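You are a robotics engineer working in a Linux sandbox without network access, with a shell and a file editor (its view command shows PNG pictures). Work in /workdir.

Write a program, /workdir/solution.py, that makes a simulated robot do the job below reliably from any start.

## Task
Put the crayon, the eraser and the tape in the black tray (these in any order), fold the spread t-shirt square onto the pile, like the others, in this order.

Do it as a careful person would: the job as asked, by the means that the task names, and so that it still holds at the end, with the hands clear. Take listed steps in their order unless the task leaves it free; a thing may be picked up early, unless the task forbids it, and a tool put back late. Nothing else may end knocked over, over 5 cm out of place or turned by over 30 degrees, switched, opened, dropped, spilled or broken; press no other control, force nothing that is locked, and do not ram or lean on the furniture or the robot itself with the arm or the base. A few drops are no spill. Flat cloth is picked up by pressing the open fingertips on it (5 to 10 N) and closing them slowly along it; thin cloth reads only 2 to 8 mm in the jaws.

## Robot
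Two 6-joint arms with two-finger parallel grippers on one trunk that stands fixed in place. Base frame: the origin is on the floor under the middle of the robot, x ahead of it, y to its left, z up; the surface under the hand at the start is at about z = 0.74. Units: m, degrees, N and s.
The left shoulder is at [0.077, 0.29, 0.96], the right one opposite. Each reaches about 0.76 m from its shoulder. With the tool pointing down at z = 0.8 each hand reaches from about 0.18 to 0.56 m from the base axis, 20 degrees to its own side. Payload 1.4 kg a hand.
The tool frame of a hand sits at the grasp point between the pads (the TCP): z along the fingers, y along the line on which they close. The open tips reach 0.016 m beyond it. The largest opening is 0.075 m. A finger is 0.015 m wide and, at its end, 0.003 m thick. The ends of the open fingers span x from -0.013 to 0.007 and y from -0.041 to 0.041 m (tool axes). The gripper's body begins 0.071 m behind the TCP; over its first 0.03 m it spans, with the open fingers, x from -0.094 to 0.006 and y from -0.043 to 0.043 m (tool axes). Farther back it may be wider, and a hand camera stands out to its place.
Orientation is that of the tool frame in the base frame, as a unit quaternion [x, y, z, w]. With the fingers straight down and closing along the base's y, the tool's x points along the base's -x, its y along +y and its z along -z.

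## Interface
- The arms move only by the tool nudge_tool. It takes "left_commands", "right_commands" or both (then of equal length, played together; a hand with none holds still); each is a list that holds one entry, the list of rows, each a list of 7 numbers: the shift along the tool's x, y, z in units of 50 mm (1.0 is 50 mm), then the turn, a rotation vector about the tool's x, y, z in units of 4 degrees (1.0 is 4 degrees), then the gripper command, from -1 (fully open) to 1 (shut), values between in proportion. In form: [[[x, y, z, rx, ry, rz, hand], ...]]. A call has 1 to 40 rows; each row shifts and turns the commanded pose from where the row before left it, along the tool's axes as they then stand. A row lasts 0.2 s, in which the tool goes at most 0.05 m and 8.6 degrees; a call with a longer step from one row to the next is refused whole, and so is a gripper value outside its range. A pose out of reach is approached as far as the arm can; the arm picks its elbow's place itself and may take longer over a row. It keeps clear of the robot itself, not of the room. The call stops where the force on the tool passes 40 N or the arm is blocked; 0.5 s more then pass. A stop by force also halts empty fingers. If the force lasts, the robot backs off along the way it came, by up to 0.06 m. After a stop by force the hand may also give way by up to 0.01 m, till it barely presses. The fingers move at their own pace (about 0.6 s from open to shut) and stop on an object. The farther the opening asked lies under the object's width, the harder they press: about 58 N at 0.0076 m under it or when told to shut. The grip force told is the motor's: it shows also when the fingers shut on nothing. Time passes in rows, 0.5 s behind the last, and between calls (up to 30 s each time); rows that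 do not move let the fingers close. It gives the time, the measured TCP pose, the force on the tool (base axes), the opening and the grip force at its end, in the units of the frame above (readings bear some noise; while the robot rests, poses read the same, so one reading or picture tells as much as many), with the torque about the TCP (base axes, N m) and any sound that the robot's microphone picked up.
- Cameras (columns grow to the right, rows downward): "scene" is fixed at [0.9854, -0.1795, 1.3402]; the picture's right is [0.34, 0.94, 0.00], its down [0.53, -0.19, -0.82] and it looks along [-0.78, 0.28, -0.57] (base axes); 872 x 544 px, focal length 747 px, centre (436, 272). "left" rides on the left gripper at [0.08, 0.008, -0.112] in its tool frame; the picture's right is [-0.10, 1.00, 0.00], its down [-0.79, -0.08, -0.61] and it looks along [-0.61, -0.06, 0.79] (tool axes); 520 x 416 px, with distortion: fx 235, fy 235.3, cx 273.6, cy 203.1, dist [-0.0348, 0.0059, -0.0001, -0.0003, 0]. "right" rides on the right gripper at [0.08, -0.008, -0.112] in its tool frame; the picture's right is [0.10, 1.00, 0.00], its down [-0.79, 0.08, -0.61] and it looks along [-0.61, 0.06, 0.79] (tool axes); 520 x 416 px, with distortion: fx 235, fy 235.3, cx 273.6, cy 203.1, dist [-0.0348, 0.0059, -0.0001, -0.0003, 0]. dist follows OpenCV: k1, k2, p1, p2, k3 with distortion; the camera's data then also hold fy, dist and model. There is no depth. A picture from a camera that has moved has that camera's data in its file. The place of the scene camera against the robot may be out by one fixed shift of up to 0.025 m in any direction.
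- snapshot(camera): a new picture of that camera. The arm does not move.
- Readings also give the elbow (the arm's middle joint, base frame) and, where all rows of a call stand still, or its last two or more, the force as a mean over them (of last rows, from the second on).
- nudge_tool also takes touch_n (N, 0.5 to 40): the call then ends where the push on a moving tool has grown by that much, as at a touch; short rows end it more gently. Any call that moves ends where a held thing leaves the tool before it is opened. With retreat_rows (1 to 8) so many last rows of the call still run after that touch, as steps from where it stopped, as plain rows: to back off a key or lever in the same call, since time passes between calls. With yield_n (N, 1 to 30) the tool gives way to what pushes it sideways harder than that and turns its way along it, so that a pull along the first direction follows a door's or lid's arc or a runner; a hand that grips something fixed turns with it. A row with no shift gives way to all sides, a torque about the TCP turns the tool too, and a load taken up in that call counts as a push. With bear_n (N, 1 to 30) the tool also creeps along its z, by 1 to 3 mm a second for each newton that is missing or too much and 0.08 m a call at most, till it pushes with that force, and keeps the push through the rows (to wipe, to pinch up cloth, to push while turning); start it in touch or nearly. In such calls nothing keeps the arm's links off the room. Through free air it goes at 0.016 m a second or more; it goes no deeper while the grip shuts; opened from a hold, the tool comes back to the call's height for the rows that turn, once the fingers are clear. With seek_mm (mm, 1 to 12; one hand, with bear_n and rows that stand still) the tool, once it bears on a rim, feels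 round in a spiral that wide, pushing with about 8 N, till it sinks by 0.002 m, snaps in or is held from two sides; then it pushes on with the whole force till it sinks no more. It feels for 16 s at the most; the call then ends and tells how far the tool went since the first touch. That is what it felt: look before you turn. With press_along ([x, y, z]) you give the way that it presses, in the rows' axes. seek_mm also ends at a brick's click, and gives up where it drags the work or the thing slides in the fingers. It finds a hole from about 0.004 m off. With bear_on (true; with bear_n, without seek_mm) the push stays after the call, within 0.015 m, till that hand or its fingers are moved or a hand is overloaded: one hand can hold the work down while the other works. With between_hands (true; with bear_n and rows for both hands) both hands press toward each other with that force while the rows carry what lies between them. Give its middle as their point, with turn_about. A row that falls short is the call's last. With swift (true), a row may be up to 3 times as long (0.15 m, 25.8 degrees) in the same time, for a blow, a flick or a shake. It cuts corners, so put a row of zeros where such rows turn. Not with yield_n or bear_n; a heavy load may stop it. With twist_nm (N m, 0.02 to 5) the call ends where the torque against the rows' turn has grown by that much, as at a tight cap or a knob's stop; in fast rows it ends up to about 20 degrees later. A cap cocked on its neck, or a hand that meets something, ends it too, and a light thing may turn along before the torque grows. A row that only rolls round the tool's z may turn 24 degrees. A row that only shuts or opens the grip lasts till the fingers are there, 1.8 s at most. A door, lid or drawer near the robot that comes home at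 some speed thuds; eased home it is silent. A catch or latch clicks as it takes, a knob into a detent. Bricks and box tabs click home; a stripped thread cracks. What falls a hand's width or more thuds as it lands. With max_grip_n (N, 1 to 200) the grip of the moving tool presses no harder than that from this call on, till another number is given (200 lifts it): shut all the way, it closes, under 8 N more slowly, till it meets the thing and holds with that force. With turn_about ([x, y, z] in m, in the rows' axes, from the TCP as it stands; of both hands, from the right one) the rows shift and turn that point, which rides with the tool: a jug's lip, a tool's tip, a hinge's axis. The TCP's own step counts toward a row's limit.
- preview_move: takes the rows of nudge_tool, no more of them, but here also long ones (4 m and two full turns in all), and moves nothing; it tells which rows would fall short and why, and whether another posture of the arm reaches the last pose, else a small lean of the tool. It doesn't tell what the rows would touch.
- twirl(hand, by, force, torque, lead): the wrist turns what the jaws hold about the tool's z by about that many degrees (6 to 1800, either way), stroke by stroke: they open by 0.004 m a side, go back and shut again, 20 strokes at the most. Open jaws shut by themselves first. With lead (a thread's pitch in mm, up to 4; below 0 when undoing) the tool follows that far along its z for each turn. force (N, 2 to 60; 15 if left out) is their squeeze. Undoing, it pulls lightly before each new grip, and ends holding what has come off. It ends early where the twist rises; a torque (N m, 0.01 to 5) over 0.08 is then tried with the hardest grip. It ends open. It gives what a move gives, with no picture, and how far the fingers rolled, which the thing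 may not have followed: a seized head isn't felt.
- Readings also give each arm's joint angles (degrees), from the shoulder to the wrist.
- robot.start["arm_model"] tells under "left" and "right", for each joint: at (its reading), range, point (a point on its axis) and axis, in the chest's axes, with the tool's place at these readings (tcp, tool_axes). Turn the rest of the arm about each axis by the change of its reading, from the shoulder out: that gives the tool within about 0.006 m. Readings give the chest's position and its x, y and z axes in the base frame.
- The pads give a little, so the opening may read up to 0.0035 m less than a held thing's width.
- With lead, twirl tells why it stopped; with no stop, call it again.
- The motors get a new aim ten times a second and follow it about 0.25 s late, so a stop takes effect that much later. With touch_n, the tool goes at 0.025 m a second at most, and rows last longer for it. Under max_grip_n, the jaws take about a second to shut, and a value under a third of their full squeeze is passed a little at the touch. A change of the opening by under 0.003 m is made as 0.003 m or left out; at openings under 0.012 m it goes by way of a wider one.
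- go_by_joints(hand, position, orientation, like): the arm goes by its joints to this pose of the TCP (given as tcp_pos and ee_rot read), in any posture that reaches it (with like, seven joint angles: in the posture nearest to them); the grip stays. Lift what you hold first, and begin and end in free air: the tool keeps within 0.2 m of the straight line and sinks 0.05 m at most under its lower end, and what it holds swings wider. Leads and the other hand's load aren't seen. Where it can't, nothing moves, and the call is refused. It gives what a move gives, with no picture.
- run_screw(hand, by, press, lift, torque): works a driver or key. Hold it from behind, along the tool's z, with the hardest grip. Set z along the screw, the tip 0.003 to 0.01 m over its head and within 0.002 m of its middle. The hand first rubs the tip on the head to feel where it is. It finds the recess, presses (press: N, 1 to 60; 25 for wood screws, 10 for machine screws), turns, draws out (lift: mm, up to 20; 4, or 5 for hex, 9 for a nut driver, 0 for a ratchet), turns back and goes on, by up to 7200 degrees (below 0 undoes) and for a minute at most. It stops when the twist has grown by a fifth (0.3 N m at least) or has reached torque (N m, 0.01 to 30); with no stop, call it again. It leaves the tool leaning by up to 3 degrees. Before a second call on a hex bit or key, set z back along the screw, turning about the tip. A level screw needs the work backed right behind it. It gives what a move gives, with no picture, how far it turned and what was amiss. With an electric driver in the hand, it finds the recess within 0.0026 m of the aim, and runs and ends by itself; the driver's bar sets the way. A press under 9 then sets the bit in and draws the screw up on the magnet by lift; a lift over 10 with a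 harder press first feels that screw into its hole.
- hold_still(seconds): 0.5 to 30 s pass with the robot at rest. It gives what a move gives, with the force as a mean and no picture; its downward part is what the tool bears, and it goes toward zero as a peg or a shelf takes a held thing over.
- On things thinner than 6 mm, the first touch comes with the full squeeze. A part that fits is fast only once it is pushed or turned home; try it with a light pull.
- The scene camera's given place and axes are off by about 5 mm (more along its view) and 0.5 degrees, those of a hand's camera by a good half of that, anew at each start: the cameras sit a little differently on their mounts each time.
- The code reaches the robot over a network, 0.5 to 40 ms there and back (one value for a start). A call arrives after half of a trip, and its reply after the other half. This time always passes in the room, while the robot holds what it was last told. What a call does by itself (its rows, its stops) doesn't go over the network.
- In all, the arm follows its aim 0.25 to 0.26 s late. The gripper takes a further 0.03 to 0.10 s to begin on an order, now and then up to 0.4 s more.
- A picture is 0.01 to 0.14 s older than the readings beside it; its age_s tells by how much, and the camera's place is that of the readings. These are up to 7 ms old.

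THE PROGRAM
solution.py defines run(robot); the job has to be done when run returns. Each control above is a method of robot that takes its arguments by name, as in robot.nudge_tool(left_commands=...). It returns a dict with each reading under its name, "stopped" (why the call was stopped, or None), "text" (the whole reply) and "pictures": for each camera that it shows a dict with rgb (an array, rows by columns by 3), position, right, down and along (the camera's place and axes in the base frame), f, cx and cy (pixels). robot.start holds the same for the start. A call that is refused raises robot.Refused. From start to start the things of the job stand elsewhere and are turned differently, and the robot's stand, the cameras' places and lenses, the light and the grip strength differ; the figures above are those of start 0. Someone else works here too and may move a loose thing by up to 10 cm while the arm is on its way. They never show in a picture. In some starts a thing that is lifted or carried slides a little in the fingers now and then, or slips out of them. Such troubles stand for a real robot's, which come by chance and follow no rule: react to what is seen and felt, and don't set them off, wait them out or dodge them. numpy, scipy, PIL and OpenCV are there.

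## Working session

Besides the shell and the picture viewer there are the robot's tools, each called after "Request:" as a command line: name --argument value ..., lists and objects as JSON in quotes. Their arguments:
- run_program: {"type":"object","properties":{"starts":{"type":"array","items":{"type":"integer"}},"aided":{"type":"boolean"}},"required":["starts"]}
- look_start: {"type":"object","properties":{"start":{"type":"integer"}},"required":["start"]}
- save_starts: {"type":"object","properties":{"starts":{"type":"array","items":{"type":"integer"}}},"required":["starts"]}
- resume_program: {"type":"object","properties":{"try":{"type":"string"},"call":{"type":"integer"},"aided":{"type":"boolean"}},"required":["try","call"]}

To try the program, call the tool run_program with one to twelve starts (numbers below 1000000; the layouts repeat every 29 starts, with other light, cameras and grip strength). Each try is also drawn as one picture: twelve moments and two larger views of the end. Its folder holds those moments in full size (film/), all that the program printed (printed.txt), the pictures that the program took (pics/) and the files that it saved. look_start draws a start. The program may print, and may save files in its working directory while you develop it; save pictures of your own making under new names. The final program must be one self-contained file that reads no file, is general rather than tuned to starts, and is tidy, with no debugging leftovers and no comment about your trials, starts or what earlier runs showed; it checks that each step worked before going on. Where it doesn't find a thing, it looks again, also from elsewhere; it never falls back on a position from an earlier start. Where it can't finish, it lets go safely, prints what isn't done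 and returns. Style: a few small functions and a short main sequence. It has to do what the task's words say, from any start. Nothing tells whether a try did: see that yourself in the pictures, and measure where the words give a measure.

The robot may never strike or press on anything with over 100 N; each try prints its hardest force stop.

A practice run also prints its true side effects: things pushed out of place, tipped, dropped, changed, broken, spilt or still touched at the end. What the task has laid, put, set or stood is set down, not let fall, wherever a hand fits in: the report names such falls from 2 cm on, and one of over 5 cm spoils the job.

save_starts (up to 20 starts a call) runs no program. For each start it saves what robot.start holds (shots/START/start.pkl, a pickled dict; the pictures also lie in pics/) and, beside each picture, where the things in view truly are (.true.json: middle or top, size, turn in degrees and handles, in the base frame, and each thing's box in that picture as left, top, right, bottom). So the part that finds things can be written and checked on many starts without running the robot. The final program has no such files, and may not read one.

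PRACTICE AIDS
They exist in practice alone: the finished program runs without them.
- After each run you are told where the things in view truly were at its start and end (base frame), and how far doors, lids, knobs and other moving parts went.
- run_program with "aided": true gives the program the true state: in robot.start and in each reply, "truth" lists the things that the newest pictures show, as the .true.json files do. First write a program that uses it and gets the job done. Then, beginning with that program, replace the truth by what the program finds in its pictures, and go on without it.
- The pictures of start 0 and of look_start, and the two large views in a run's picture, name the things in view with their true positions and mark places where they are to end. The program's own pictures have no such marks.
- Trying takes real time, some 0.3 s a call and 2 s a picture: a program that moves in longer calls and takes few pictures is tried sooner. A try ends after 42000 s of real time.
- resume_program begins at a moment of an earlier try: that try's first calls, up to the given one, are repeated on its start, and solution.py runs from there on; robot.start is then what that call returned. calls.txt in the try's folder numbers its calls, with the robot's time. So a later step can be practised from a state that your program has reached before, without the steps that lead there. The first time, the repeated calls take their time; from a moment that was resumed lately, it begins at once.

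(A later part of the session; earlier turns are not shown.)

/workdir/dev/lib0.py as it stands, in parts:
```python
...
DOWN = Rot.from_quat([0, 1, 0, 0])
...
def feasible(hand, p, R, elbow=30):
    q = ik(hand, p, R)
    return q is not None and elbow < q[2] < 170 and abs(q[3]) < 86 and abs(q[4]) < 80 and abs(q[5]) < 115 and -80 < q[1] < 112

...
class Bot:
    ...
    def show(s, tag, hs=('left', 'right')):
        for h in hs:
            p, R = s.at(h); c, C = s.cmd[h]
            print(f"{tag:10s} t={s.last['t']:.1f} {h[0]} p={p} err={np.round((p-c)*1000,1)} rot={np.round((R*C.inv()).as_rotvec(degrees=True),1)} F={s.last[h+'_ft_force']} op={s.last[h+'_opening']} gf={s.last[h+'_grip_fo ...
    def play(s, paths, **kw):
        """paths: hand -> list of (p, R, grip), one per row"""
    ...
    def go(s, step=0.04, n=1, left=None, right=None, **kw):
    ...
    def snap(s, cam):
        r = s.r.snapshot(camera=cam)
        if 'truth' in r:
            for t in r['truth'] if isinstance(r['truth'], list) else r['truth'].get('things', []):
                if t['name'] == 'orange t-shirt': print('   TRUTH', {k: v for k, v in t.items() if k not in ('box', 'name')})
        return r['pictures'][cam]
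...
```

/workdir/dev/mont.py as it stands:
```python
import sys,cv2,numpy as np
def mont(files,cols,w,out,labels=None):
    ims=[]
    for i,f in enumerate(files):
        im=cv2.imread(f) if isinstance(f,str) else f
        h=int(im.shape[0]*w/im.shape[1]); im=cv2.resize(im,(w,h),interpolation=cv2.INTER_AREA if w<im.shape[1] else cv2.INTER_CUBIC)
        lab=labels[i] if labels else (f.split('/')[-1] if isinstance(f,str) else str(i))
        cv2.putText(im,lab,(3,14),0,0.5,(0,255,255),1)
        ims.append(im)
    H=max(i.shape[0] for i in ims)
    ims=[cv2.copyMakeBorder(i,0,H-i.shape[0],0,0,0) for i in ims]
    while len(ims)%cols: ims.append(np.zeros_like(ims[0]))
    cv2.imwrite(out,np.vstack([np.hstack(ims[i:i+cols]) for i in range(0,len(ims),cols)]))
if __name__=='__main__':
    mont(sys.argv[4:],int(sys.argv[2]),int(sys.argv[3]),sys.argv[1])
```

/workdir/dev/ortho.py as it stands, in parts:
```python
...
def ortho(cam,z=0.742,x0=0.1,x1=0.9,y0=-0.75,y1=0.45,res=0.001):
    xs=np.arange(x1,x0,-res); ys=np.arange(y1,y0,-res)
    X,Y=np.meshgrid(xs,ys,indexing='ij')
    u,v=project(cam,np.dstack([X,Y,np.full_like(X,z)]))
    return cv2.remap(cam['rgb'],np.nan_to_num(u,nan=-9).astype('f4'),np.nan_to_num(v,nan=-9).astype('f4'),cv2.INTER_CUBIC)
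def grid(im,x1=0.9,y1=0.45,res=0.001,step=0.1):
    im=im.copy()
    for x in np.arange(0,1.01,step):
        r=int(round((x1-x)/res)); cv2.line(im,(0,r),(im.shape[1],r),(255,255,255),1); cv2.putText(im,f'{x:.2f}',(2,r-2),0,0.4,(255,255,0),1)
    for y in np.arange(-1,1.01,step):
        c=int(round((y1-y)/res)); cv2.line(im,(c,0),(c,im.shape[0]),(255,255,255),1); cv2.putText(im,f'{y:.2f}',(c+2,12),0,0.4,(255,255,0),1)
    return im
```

View /workdir/runs/004_start28/film.png

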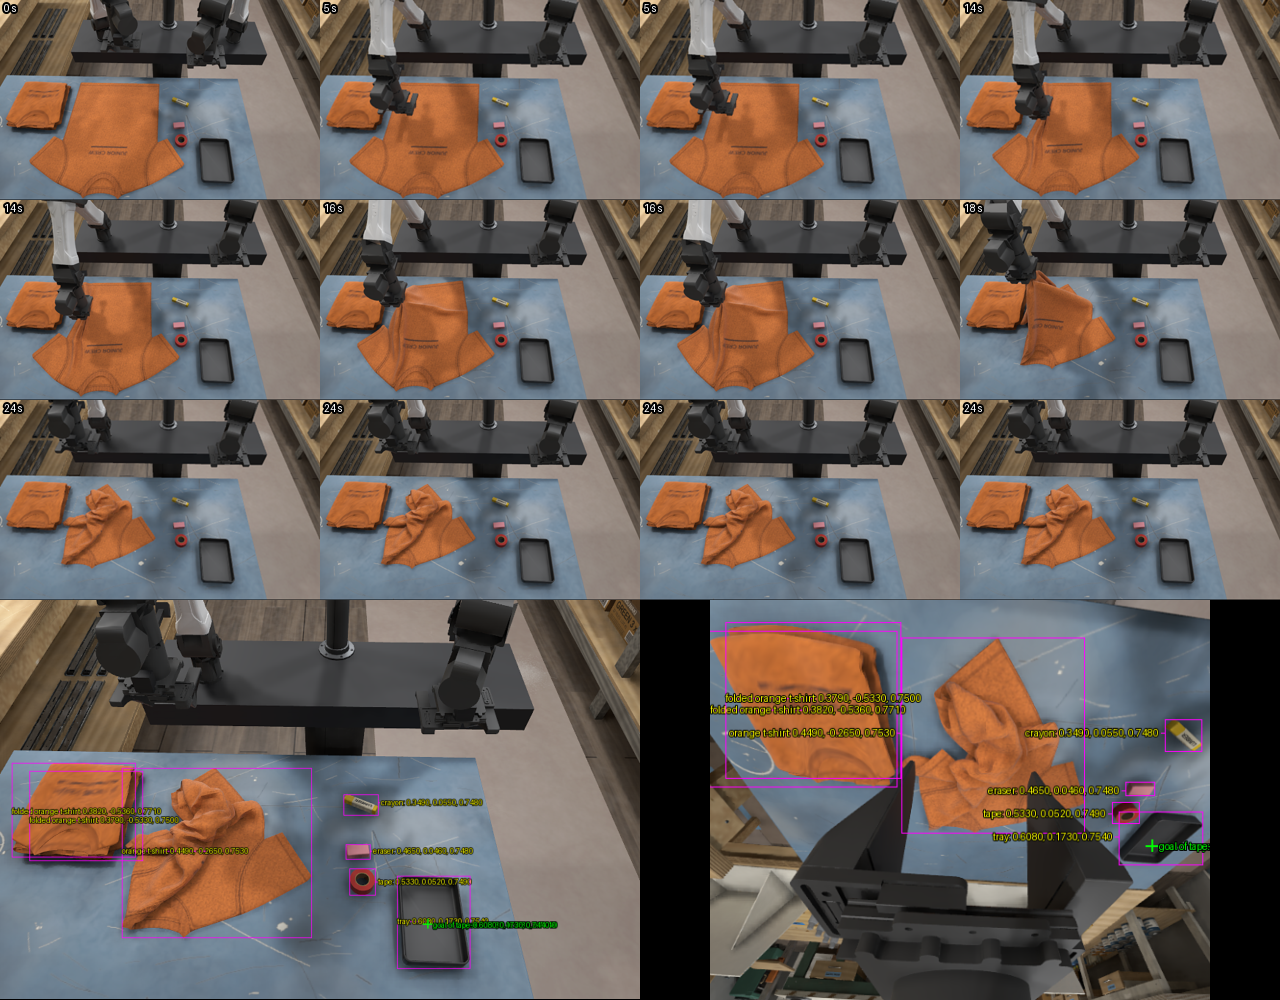

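```bash
cd /workdir; which gcc g++ cc clang tcc rustc go; python3 -c "import numba" ; python3 -c "import mujoco"; python3 -V; ls $(python3 -c "import numpy,os;print(os.path.dirname(os.path.dirname(numpy.__file__)))"); cd runs/004_start28/pics; python3 ../../../dev/mont.py ../../../dev/m1.png 3 620 007_right.png 009_right.png 013_right.png 016_right.png 019_left.png 025_right.png; python3 -c "
import cv2,numpy as np
ims=[cv2.resize(cv2.imread(f)[130:544,80:560],None,fx=1.9,fy=1.9,interpolation=cv2.INTER_CUBIC) for f in ['014_scene.png','017_scene.png','020_scene.png','026_scene.png']]
cv2.imwrite('../../../dev/m2.png',np.vstack([np.hstack(ims[:2]),np.hstack(ims[2:])]))"; grep TRUTH ../printed.txt | cut -c1-420 | head -6
```

```text
Python 3.13.15
OpenGL
PIL
__pycache__
absl
absl_py-2.2.2.dist-info
etils
etils-1.12.0.dist-info
fsspec
fsspec-2024.12.0.dist-info
glfw
glfw-2.10.0.dist-info
importlib_resources
importlib_resources-6.4.4.dist-info
mujoco
mujoco-3.10.0.dist-info
mujoco.libs
numpy
numpy-2.3.5.dist-info
numpy.libs
pillow-12.3.0.dist-info
pillow.libs
pyopengl-3.1.10.dist-info
scipy
scipy-1.16.1.dist-info
scipy.libs
typing_extensions-4.15.0.dist-info
typing_extensions.py
zipp
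zipp-3.21.0.dist-info
   TRUTH {'centre': [0.504, -0.22, 0.742], 'corners': [[0.244, -0.402, 0.743], [0.631, -0.495, 0.743], [0.631, 0.054, 0.743], [0.244, -0.038, 0.742]], 'top_z': 0.747, 'own_corners': [[0.244, -0.038, 0.742], [0.244, -0.402, 0.743], [0.631, -0.495, 0.743], [0.631, 0.054, 0.743]], 'lies_open': 1.0, 'neck': [0.728, -0.22, 0.742]}
   TRUTH {'centre': [0.504, -0.22, 0.742], 'corners': [[0.244, -0.402, 0.743], [0.631, -0.495, 0.743], [0.631, 0.054, 0.743], [0.244, -0.038, 0.742]], 'top_z': 0.747, 'own_corners': [[0.244, -0.038, 0.742], [0.244, -0.402, 0.743], [0.631, -0.495, 0.743], [0.631, 0.054, 0.743]], 'lies_open': 1.0, 'neck': [0.728, -0.22, 0.742]}
   TRUTH {'centre': [0.495, -0.236, 0.743], 'corners': [[0.268, -0.415, 0.742], [0.609, -0.493, 0.742], [0.605, 0.038, 0.742], [0.236, -0.075, 0.742]], 'top_z': 0.766, 'own_corners': [[0.236, -0.075, 0.742], [0.268, -0.415, 0.742], [0.609, -0.493, 0.742], [0.605, 0.038, 0.742]], 'lies_open': 0.95, 'neck': [0.72, -0.229, 0.742]}
   TRUTH {'centre': [0.495, -0.236, 0.743], 'corners': [[0.268, -0.415, 0.742], [0.609, -0.493, 0.742], [0.605, 0.038, 0.742], [0.236, -0.075, 0.742]], 'top_z': 0.766, 'own_corners': [[0.236, -0.075, 0.742], [0.268, -0.415, 0.742], [0.609, -0.493, 0.742], [0.605, 0.038, 0.742]], 'lies_open': 0.95, 'neck': [0.72, -0.229, 0.742]}
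   TRUTH {'centre': [0.487, -0.248, 0.758], 'corners': [[0.345, -0.427, 0.742], [0.725, -0.305, 0.743], [0.582, 0.027, 0.743], [0.226, -0.115, 0.742]], 'top_z': 0.85, 'own_corners': [[0.226, -0.115, 0.742], [0.345, -0.427, 0.742], [0.566, -0.492, 0.742], [0.593, 0.021, 0.742]], 'lies_open': 0.86, 'neck': [0.705, -0.248, 0.742]}
   TRUTH {'centre': [0.487, -0.248, 0.758], 'corners': [[0.345, -0.427, 0.742], [0.725, -0.305, 0.743], [0.582, 0.027, 0.743], [0.226, -0.115, 0.742]], 'top_z': 0.85, 'own_corners': [[0.226, -0.115, 0.742], [0.345, -0.427, 0.742], [0.566, -0.492, 0.742], [0.593, 0.021, 0.742]], 'lies_open': 0.86, 'neck': [0.705, -0.248, 0.742]}which: no gcc in (/usr/local/sbin:/usr/local/bin:/usr/sbin:/usr/bin:/sbin:/bin)
which: no g++ in (/usr/local/sbin:/usr/local/bin:/usr/sbin:/usr/bin:/sbin:/bin)
which: no cc in (/usr/local/sbin:/usr/local/bin:/usr/sbin:/usr/bin:/sbin:/bin)
which: no clang in (/usr/local/sbin:/usr/local/bin:/usr/sbin:/usr/bin:/sbin:/bin)
which: no tcc in (/usr/local/sbin:/usr/local/bin:/usr/sbin:/usr/bin:/sbin:/bin)
which: no rustc in (/usr/local/sbin:/usr/local/bin:/usr/sbin:/usr/bin:/sbin:/bin)
which: no go in (/usr/local/sbin:/usr/local/bin:/usr/sbin:/usr/bin:/sbin:/bin)
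Traceback (most recent call last):
  File "<string>", line 1, in <module>
    import numba
ModuleNotFoundError: No module named 'numba'
```

View /workdir/dev/m1.png

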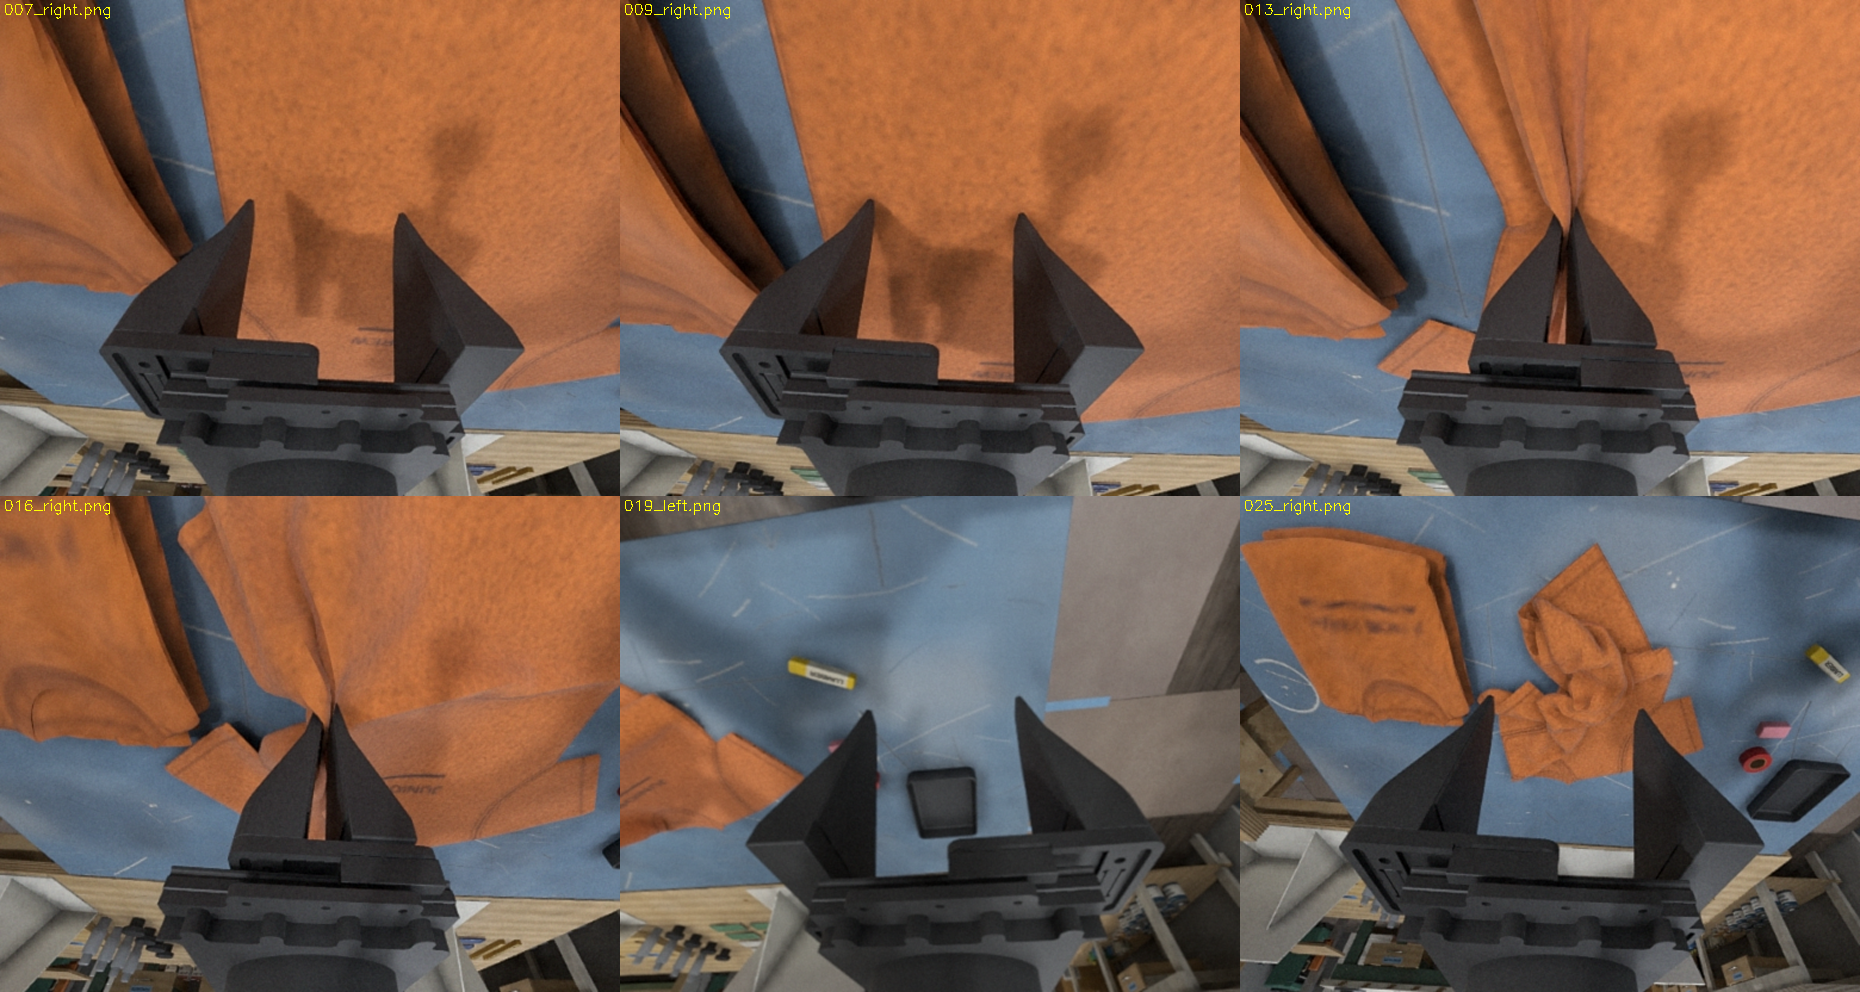

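View /workdir/dev/m2.png

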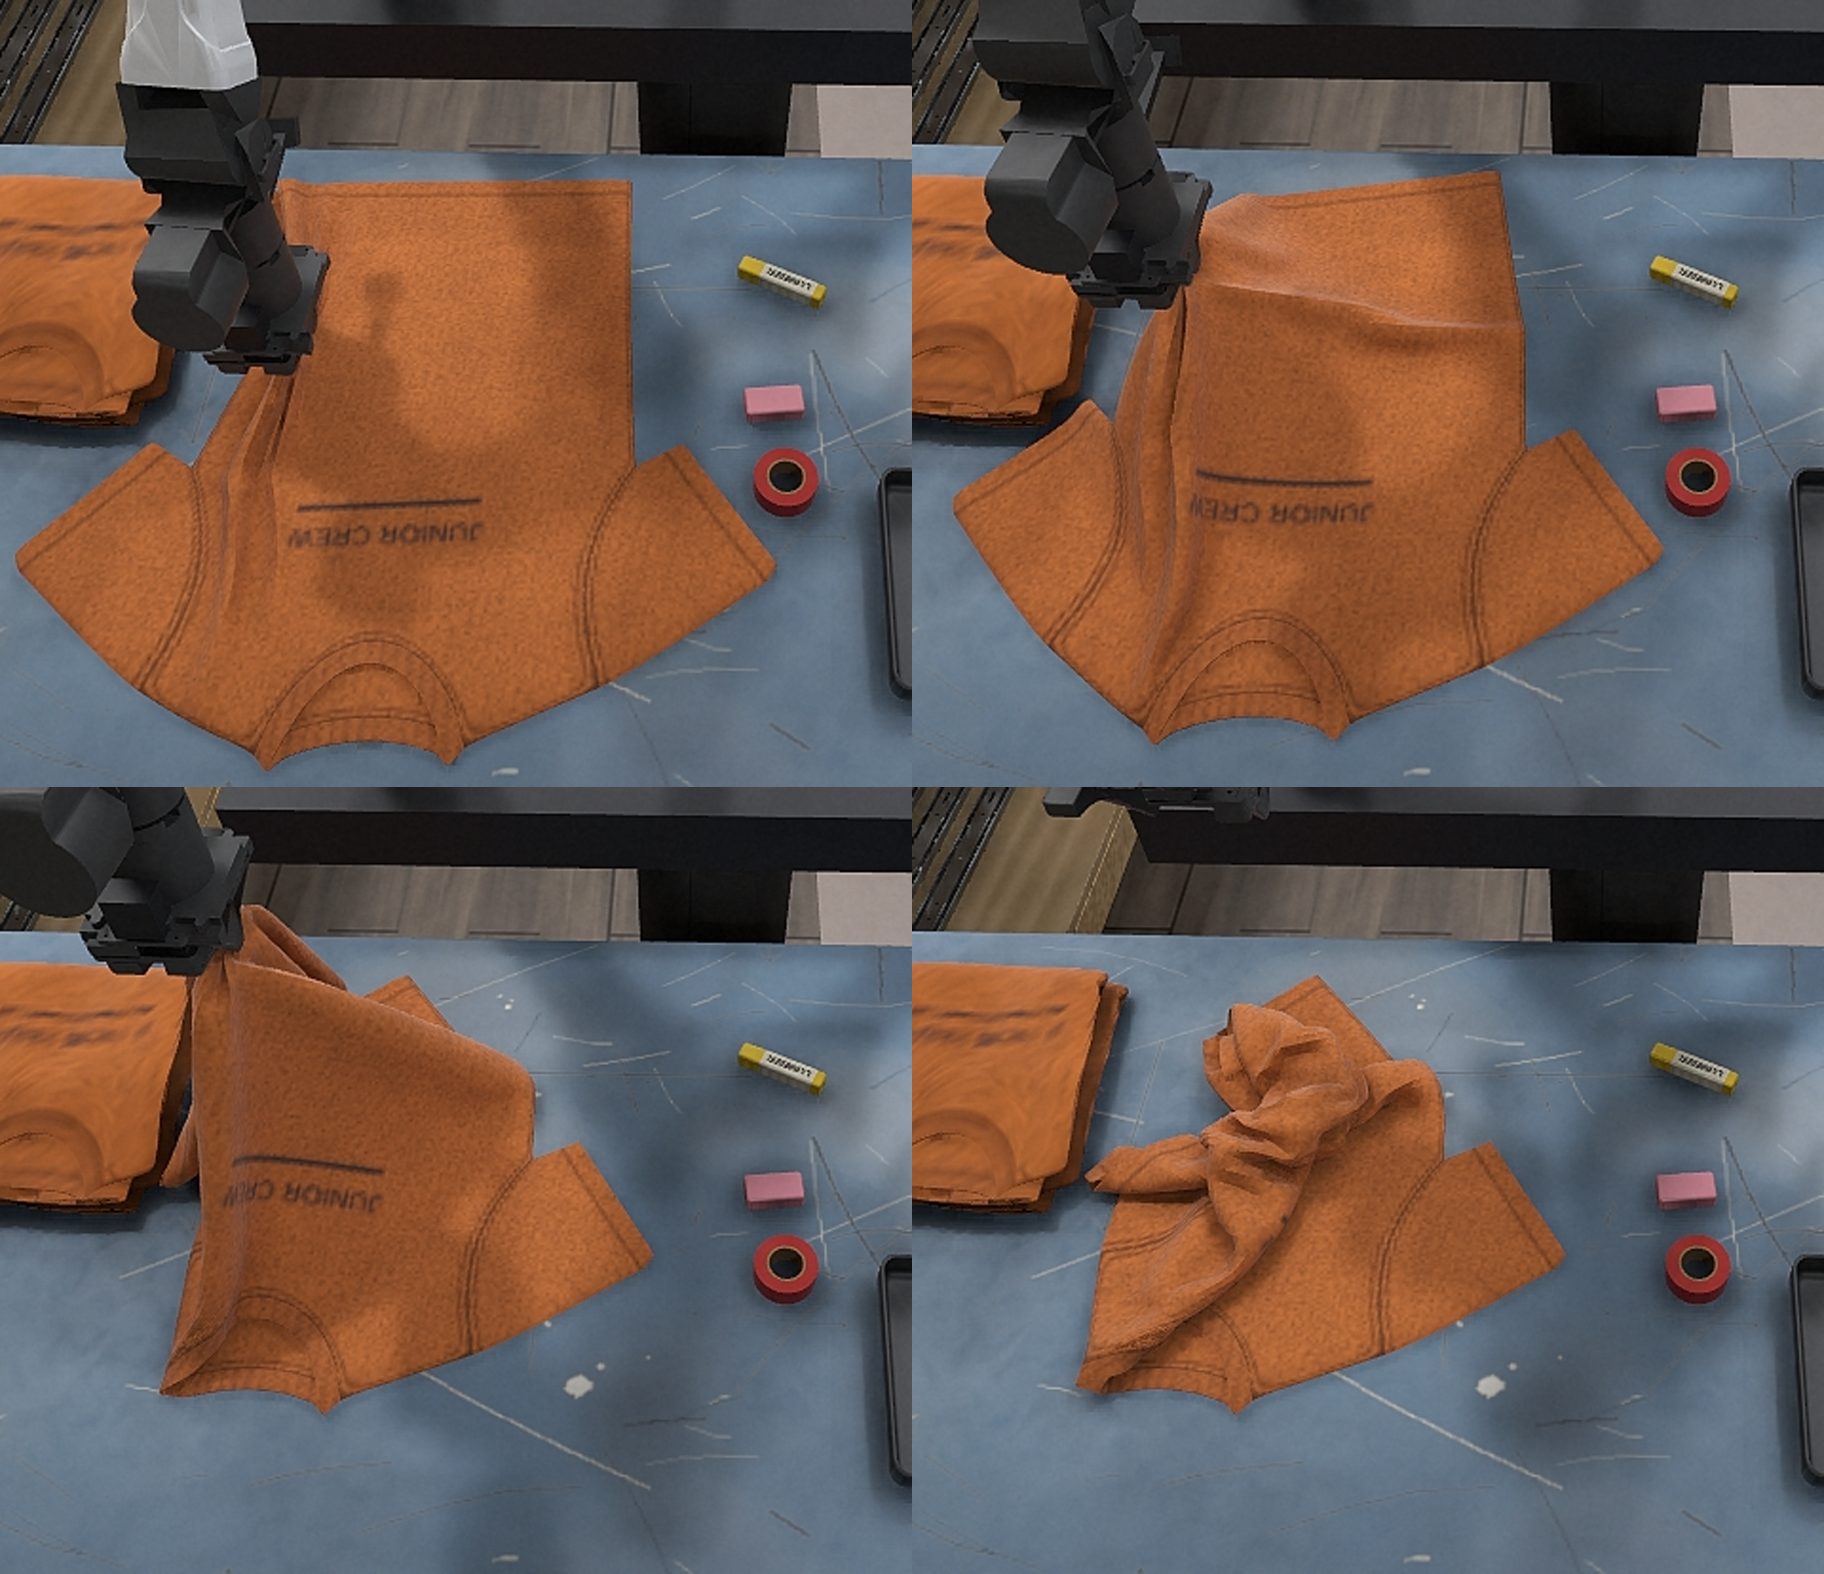

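```bash
cd /workdir
cat > dev/beam.py <<'E'
import sys; sys.path.insert(0,'dev')
from ortho import *
ims=[]
for s in (28,25,9,1):
    d=pickle.load(open(f'shots/{s}/start.pkl','rb'))
    ims.append(grid(ortho(d['pictures']['scene'],z=0.893,x0=-0.2,x1=0.3,y0=-0.5,y1=0.5,res=0.00125),0.3,0.5,0.00125))
cv2.imwrite('dev/o.png',np.vstack([np.hstack(ims[:2]),np.hstack(ims[2:])])[...,::-1])
E
python3 dev/beam.py
cat > dev/reach.py <<'E'
exec(open('dev/lib0.py').read())
def tool(yaw,pitch,roll=0):
    return Rot.from_euler('ZYX',[yaw,-pitch,roll],degrees=True)*DOWN
def best(h,tip,yaw,rolls=range(-60,61,5)):
    c=[(abs(p)+abs(r),p,r) for p in range(-30,91,5) for r in rolls if feasible(h,np.array(tip)-0.012*tool(yaw,p,r).apply([0,0,1]),tool(yaw,p,r))]
    return min(c)[1:] if c else None
print(tool(0,30).apply([0,0,1]),tool(0,0,30).apply([0,0,1]))
for hx,cy in [(.194,-.07),(.194,-.22),(.244,-.07),(.244,-.27),(.294,-.12),(.294,-.22)]:
    print(hx,cy)
    for nm,w,z in [('hang',-.05,1.13),('turn',-.215,.96),('down',0,.75)]:
        y=cy+.1075-.04+w
        print('   ',nm,'L',best('left',[hx-.01,y,z],0),'R',best('right',[hx+.42,y,z],0,[0]))
E
python3 dev/reach.py
```

```text
[ 0.5    0.    -0.866] [ 0.     0.5   -0.866]
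0.194 -0.07
    hang L (0, -30) R (65, 0)
    turn L (0, -20) R (35, 0)
    down L (0, 0) R (40, 0)
0.194 -0.22
    hang L (0, -45) R (55, 0)
    turn L (0, -50) R (30, 0)
    down L (0, 0) R (25, 0)
0.244 -0.07
    hang L (0, -35) R (75, 0)
    turn L (0, -25) R (45, 0)
    down L (0, 0) R (50, 0)
0.244 -0.27
    hang L (0, -55) R (65, 0)
    turn L (40, -60) R (45, 0)
    down L (0, -5) R (30, 0)
0.294 -0.12
    hang L (0, -40) R (80, 0)
    turn L (0, -40) R (50, 0)
    down L (0, 0) R (55, 0)
0.294 -0.22
    hang L (0, -50) R (75, 0)
    turn L (5, -60) R (55, 0)
    down L (0, 0) R (45, 0)
```

View /workdir/dev/o.png

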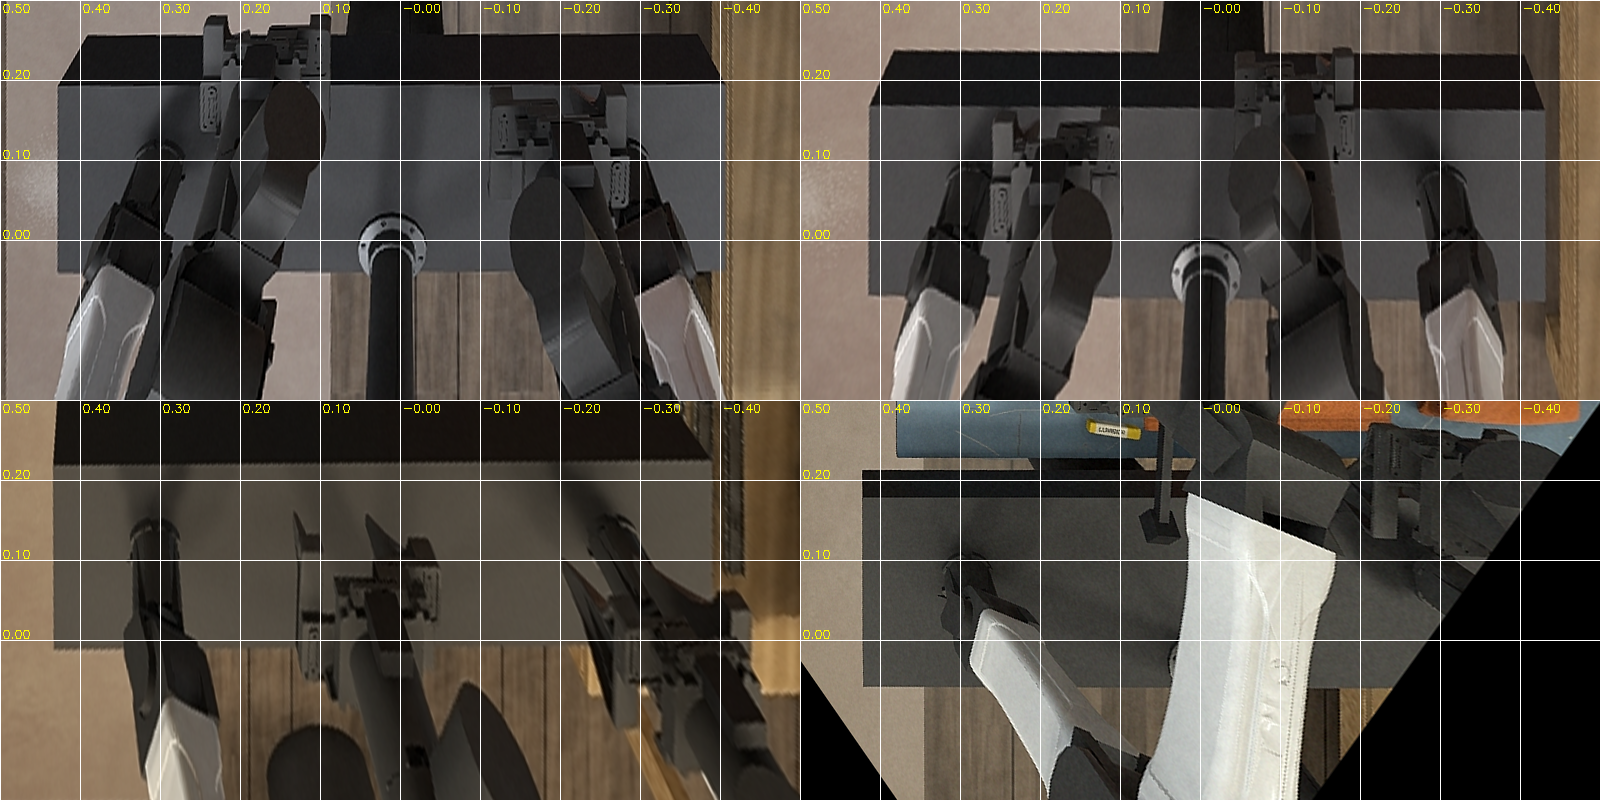

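```bash
cd /workdir; cat >> dev/lib0.py <<'E'

TIP = 0.012
def tool(yaw=0., pitch=0., roll=0.):
    return Rot.from_euler('ZYX', [yaw, -pitch, roll], degrees=True) * DOWN
def T(tip, R, g=None):
    return (np.array(tip, float) - TIP * R.apply([0, 0, 1]), R, g)
def tip_of(pR):
    return pR[0] + TIP * pR[1].apply([0, 0, 1])
def gv(opening): return 1 - 2 * opening / 0.075
def best(h, tip, yaw, p0=0, r0=0, rolls=range(-70, 71, 2), pitches=range(-30, 91, 2), elbow=35):
    for _, p, r in sorted(((p - p0) ** 2 + (r - r0) ** 2, p, r) for p in pitches for r in rolls):
        if feasible(h, *T(tip, tool(yaw, p, r))[:2], elbow=elbow): return tool(yaw, p, r)
    print('NO POSE', h, tip); return tool(yaw, p0, r0)
def shirt_truth(b, cam='scene'):
    r = b.r.snapshot(camera=cam)
    for t in r['truth']:
        if t['name'] == 'orange t-shirt':
            print('   TRUTH', {k: v for k, v in t.items() if k not in ('box', 'name', 'corners')}); return t
def pinch(b, hs, rows=3, force=6):
    for h in hs:
        p, R = b.cmd[h]
        b.go(**{h: (p - [0, 0, 0.03],)}, step=0.005, touch_n=3); b.show('touch', [h])
        b.go(**{h: (None, None, 1)}, n=rows, bear_n=force, press_along=[float(v) for v in b.cmd[h][1].inv().apply([0, 0, -1])]); b.show('close', [h])
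def follow(b, keys, step=0.03, **kw):
    """keys: list of dict hand -> (tip, R); straight between keys"""
    hs = list(keys[0]); cur = {h: (tip_of(b.cmd[h]), b.cmd[h][1]) for h in hs}; paths = {h: [] for h in hs}
    for k in keys:
        n = max(max(1, int(np.ceil(np.linalg.norm(k[h][0] - cur[h][0]) / step)), int(np.ceil(np.degrees((k[h][1] * cur[h][1].inv()).magnitude()) / 8))) for h in hs)
        for h in hs:
            sl = Slerp([0, 1], Rot.concatenate([cur[h][1], k[h][1]]))
            for t in np.arange(1, n + 1) / n:
                paths[h].append(T(cur[h][0] + (np.array(k[h][0]) - cur[h][0]) * t, sl(t), b.grip[h] if len(k[h]) < 3 else k[h][2]))
            cur[h] = (np.array(k[h][0], float), k[h][1])
    return b.play(paths, **kw)
E
sed -i "s/stop={s.last\['stopped'\]}/stop={(s.last['stopped'] or '')[:110]}/" dev/lib0.py
cat > dev/e2.py <<'E'
def run(robot):
    b = Bot(robot); print('wall', time.time())
    t = [t for t in robot.start['truth'] if t['name'] == 'orange t-shirt'][0]
    hx, cy = t['own_corners'][0][0], t['centre'][1]
    w0 = {0.244: 0.03, 0.194: 0.04, 0.294: 0.022}[round(hx, 3)]
    print(hx, cy, w0)
    V = 0.1075; U0, U1 = 0.025, 0.45
    hem = np.array([hx + U0, cy + V, 0.757])
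    RL = tool(0, -15 if hx < 0.22 else 0)
    sh = np.array([0.61, cy + V + 0.02, 0.80])
    b.go(left=T(hem + [0, 0, 0.05], RL, gv(w0)), right=T(sh + [0, 0, .05], best('right', sh, 0, rolls=[0]), gv(w0))); b.show('over')
    b.go(left=T(hem, RL)); b.show('low', ['left'])
    pinch(b, ['left'])
    b.snap('left'); shirt_truth(b)
    need = max(0., hx + U1 - 0.62)
    if need > 0.01:
        L = U1 - U0 - 0.12
        gx = max(0.22, hem[0] - need); rest = need - (hem[0] - gx)
        hgt = max(0.04, np.sqrt(L * L - (L - rest) ** 2) * 0.8)
        follow(b, [{'left': ([gx, hem[1] + 0.3 * need, 0.745 + hgt], RL)}]); b.show('pull', ['left'])
    t = shirt_truth(b)
    neck, tipL = np.array(t['neck'][:2]), np.array(t['own_corners'][3][:2])
    d = tipL - neck; a = np.arctan2(d[1], d[0]) - np.arctan2(0.274, -0.097)
    c, s = np.cos(a), np.sin(a)
    sh = np.array([*(neck + np.array([[c, -s], [s, c]]) @ [U1 - 0.484, V]), 0.757])
    RR = best('right', sh - [0, 0, .015], np.degrees(a), rolls=[0]); print('shoulder', sh, np.degrees(a), (RR * DOWN.inv()).as_euler('ZYX', degrees=True))
    follow(b, [{'right': (sh + [0, 0, 0.03], RR)}, {'right': (sh, RR)}]); b.show('low', ['right'])
    pinch(b, ['right'])
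    b.snap('right'); shirt_truth(b)
    phi = np.radians(-8); e = np.array([np.cos(phi), np.sin(phi), 0]); w = np.array([-e[1], e[0], 0]); yaw = np.degrees(phi)
    A = np.array([max(0.2, hx - 0.03), max(cy + 0.08, -0.03), 0.745]); span = U1 - U0 - 0.005
    def key(dw, z):
        l = A + dw * w + [0, 0, z]; r = l + span * e
        return {'left': (l, best('left', l, yaw, p0=-15, pitches=[-15])), 'right': (r, best('right', r, yaw, rolls=[0]))}
    follow(b, [key(-0.05, 0.39)], step=0.035); b.show('hang')
    shirt_truth(b)
    follow(b, [key(-0.06, 0.365), key(-0.14, 0.30), key(-0.215, 0.225)], step=0.03); b.show('turn')
    shirt_truth(b)
    follow(b, [key(-0.18, 0.195), key(-0.1, 0.125), key(-0.03, 0.05), key(0, 0.02)], step=0.03); b.show('down')
    shirt_truth(b); b.snap('left'); b.snap('right')
    b.go(left=(None, None, gv(0.035)), right=(None, None, gv(0.035)))
    b.go(left=(b.cmd['left'][0] + [0.01, 0, 0.06],), right=(b.cmd['right'][0] + [-0.01, 0, 0.06],), step=0.03)
    b.go(left=([0.3, 0.15, 0.98], tool(-30), -1), right=([0.33, -0.3, 1.0], tool(20), -1), step=0.045); b.show('away')
    shirt_truth(b); b.snap('left'); b.snap('right'); print('wall', time.time())
E
cat dev/lib0.py dev/e2.py > solution.py
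```

```text
(no output)
```

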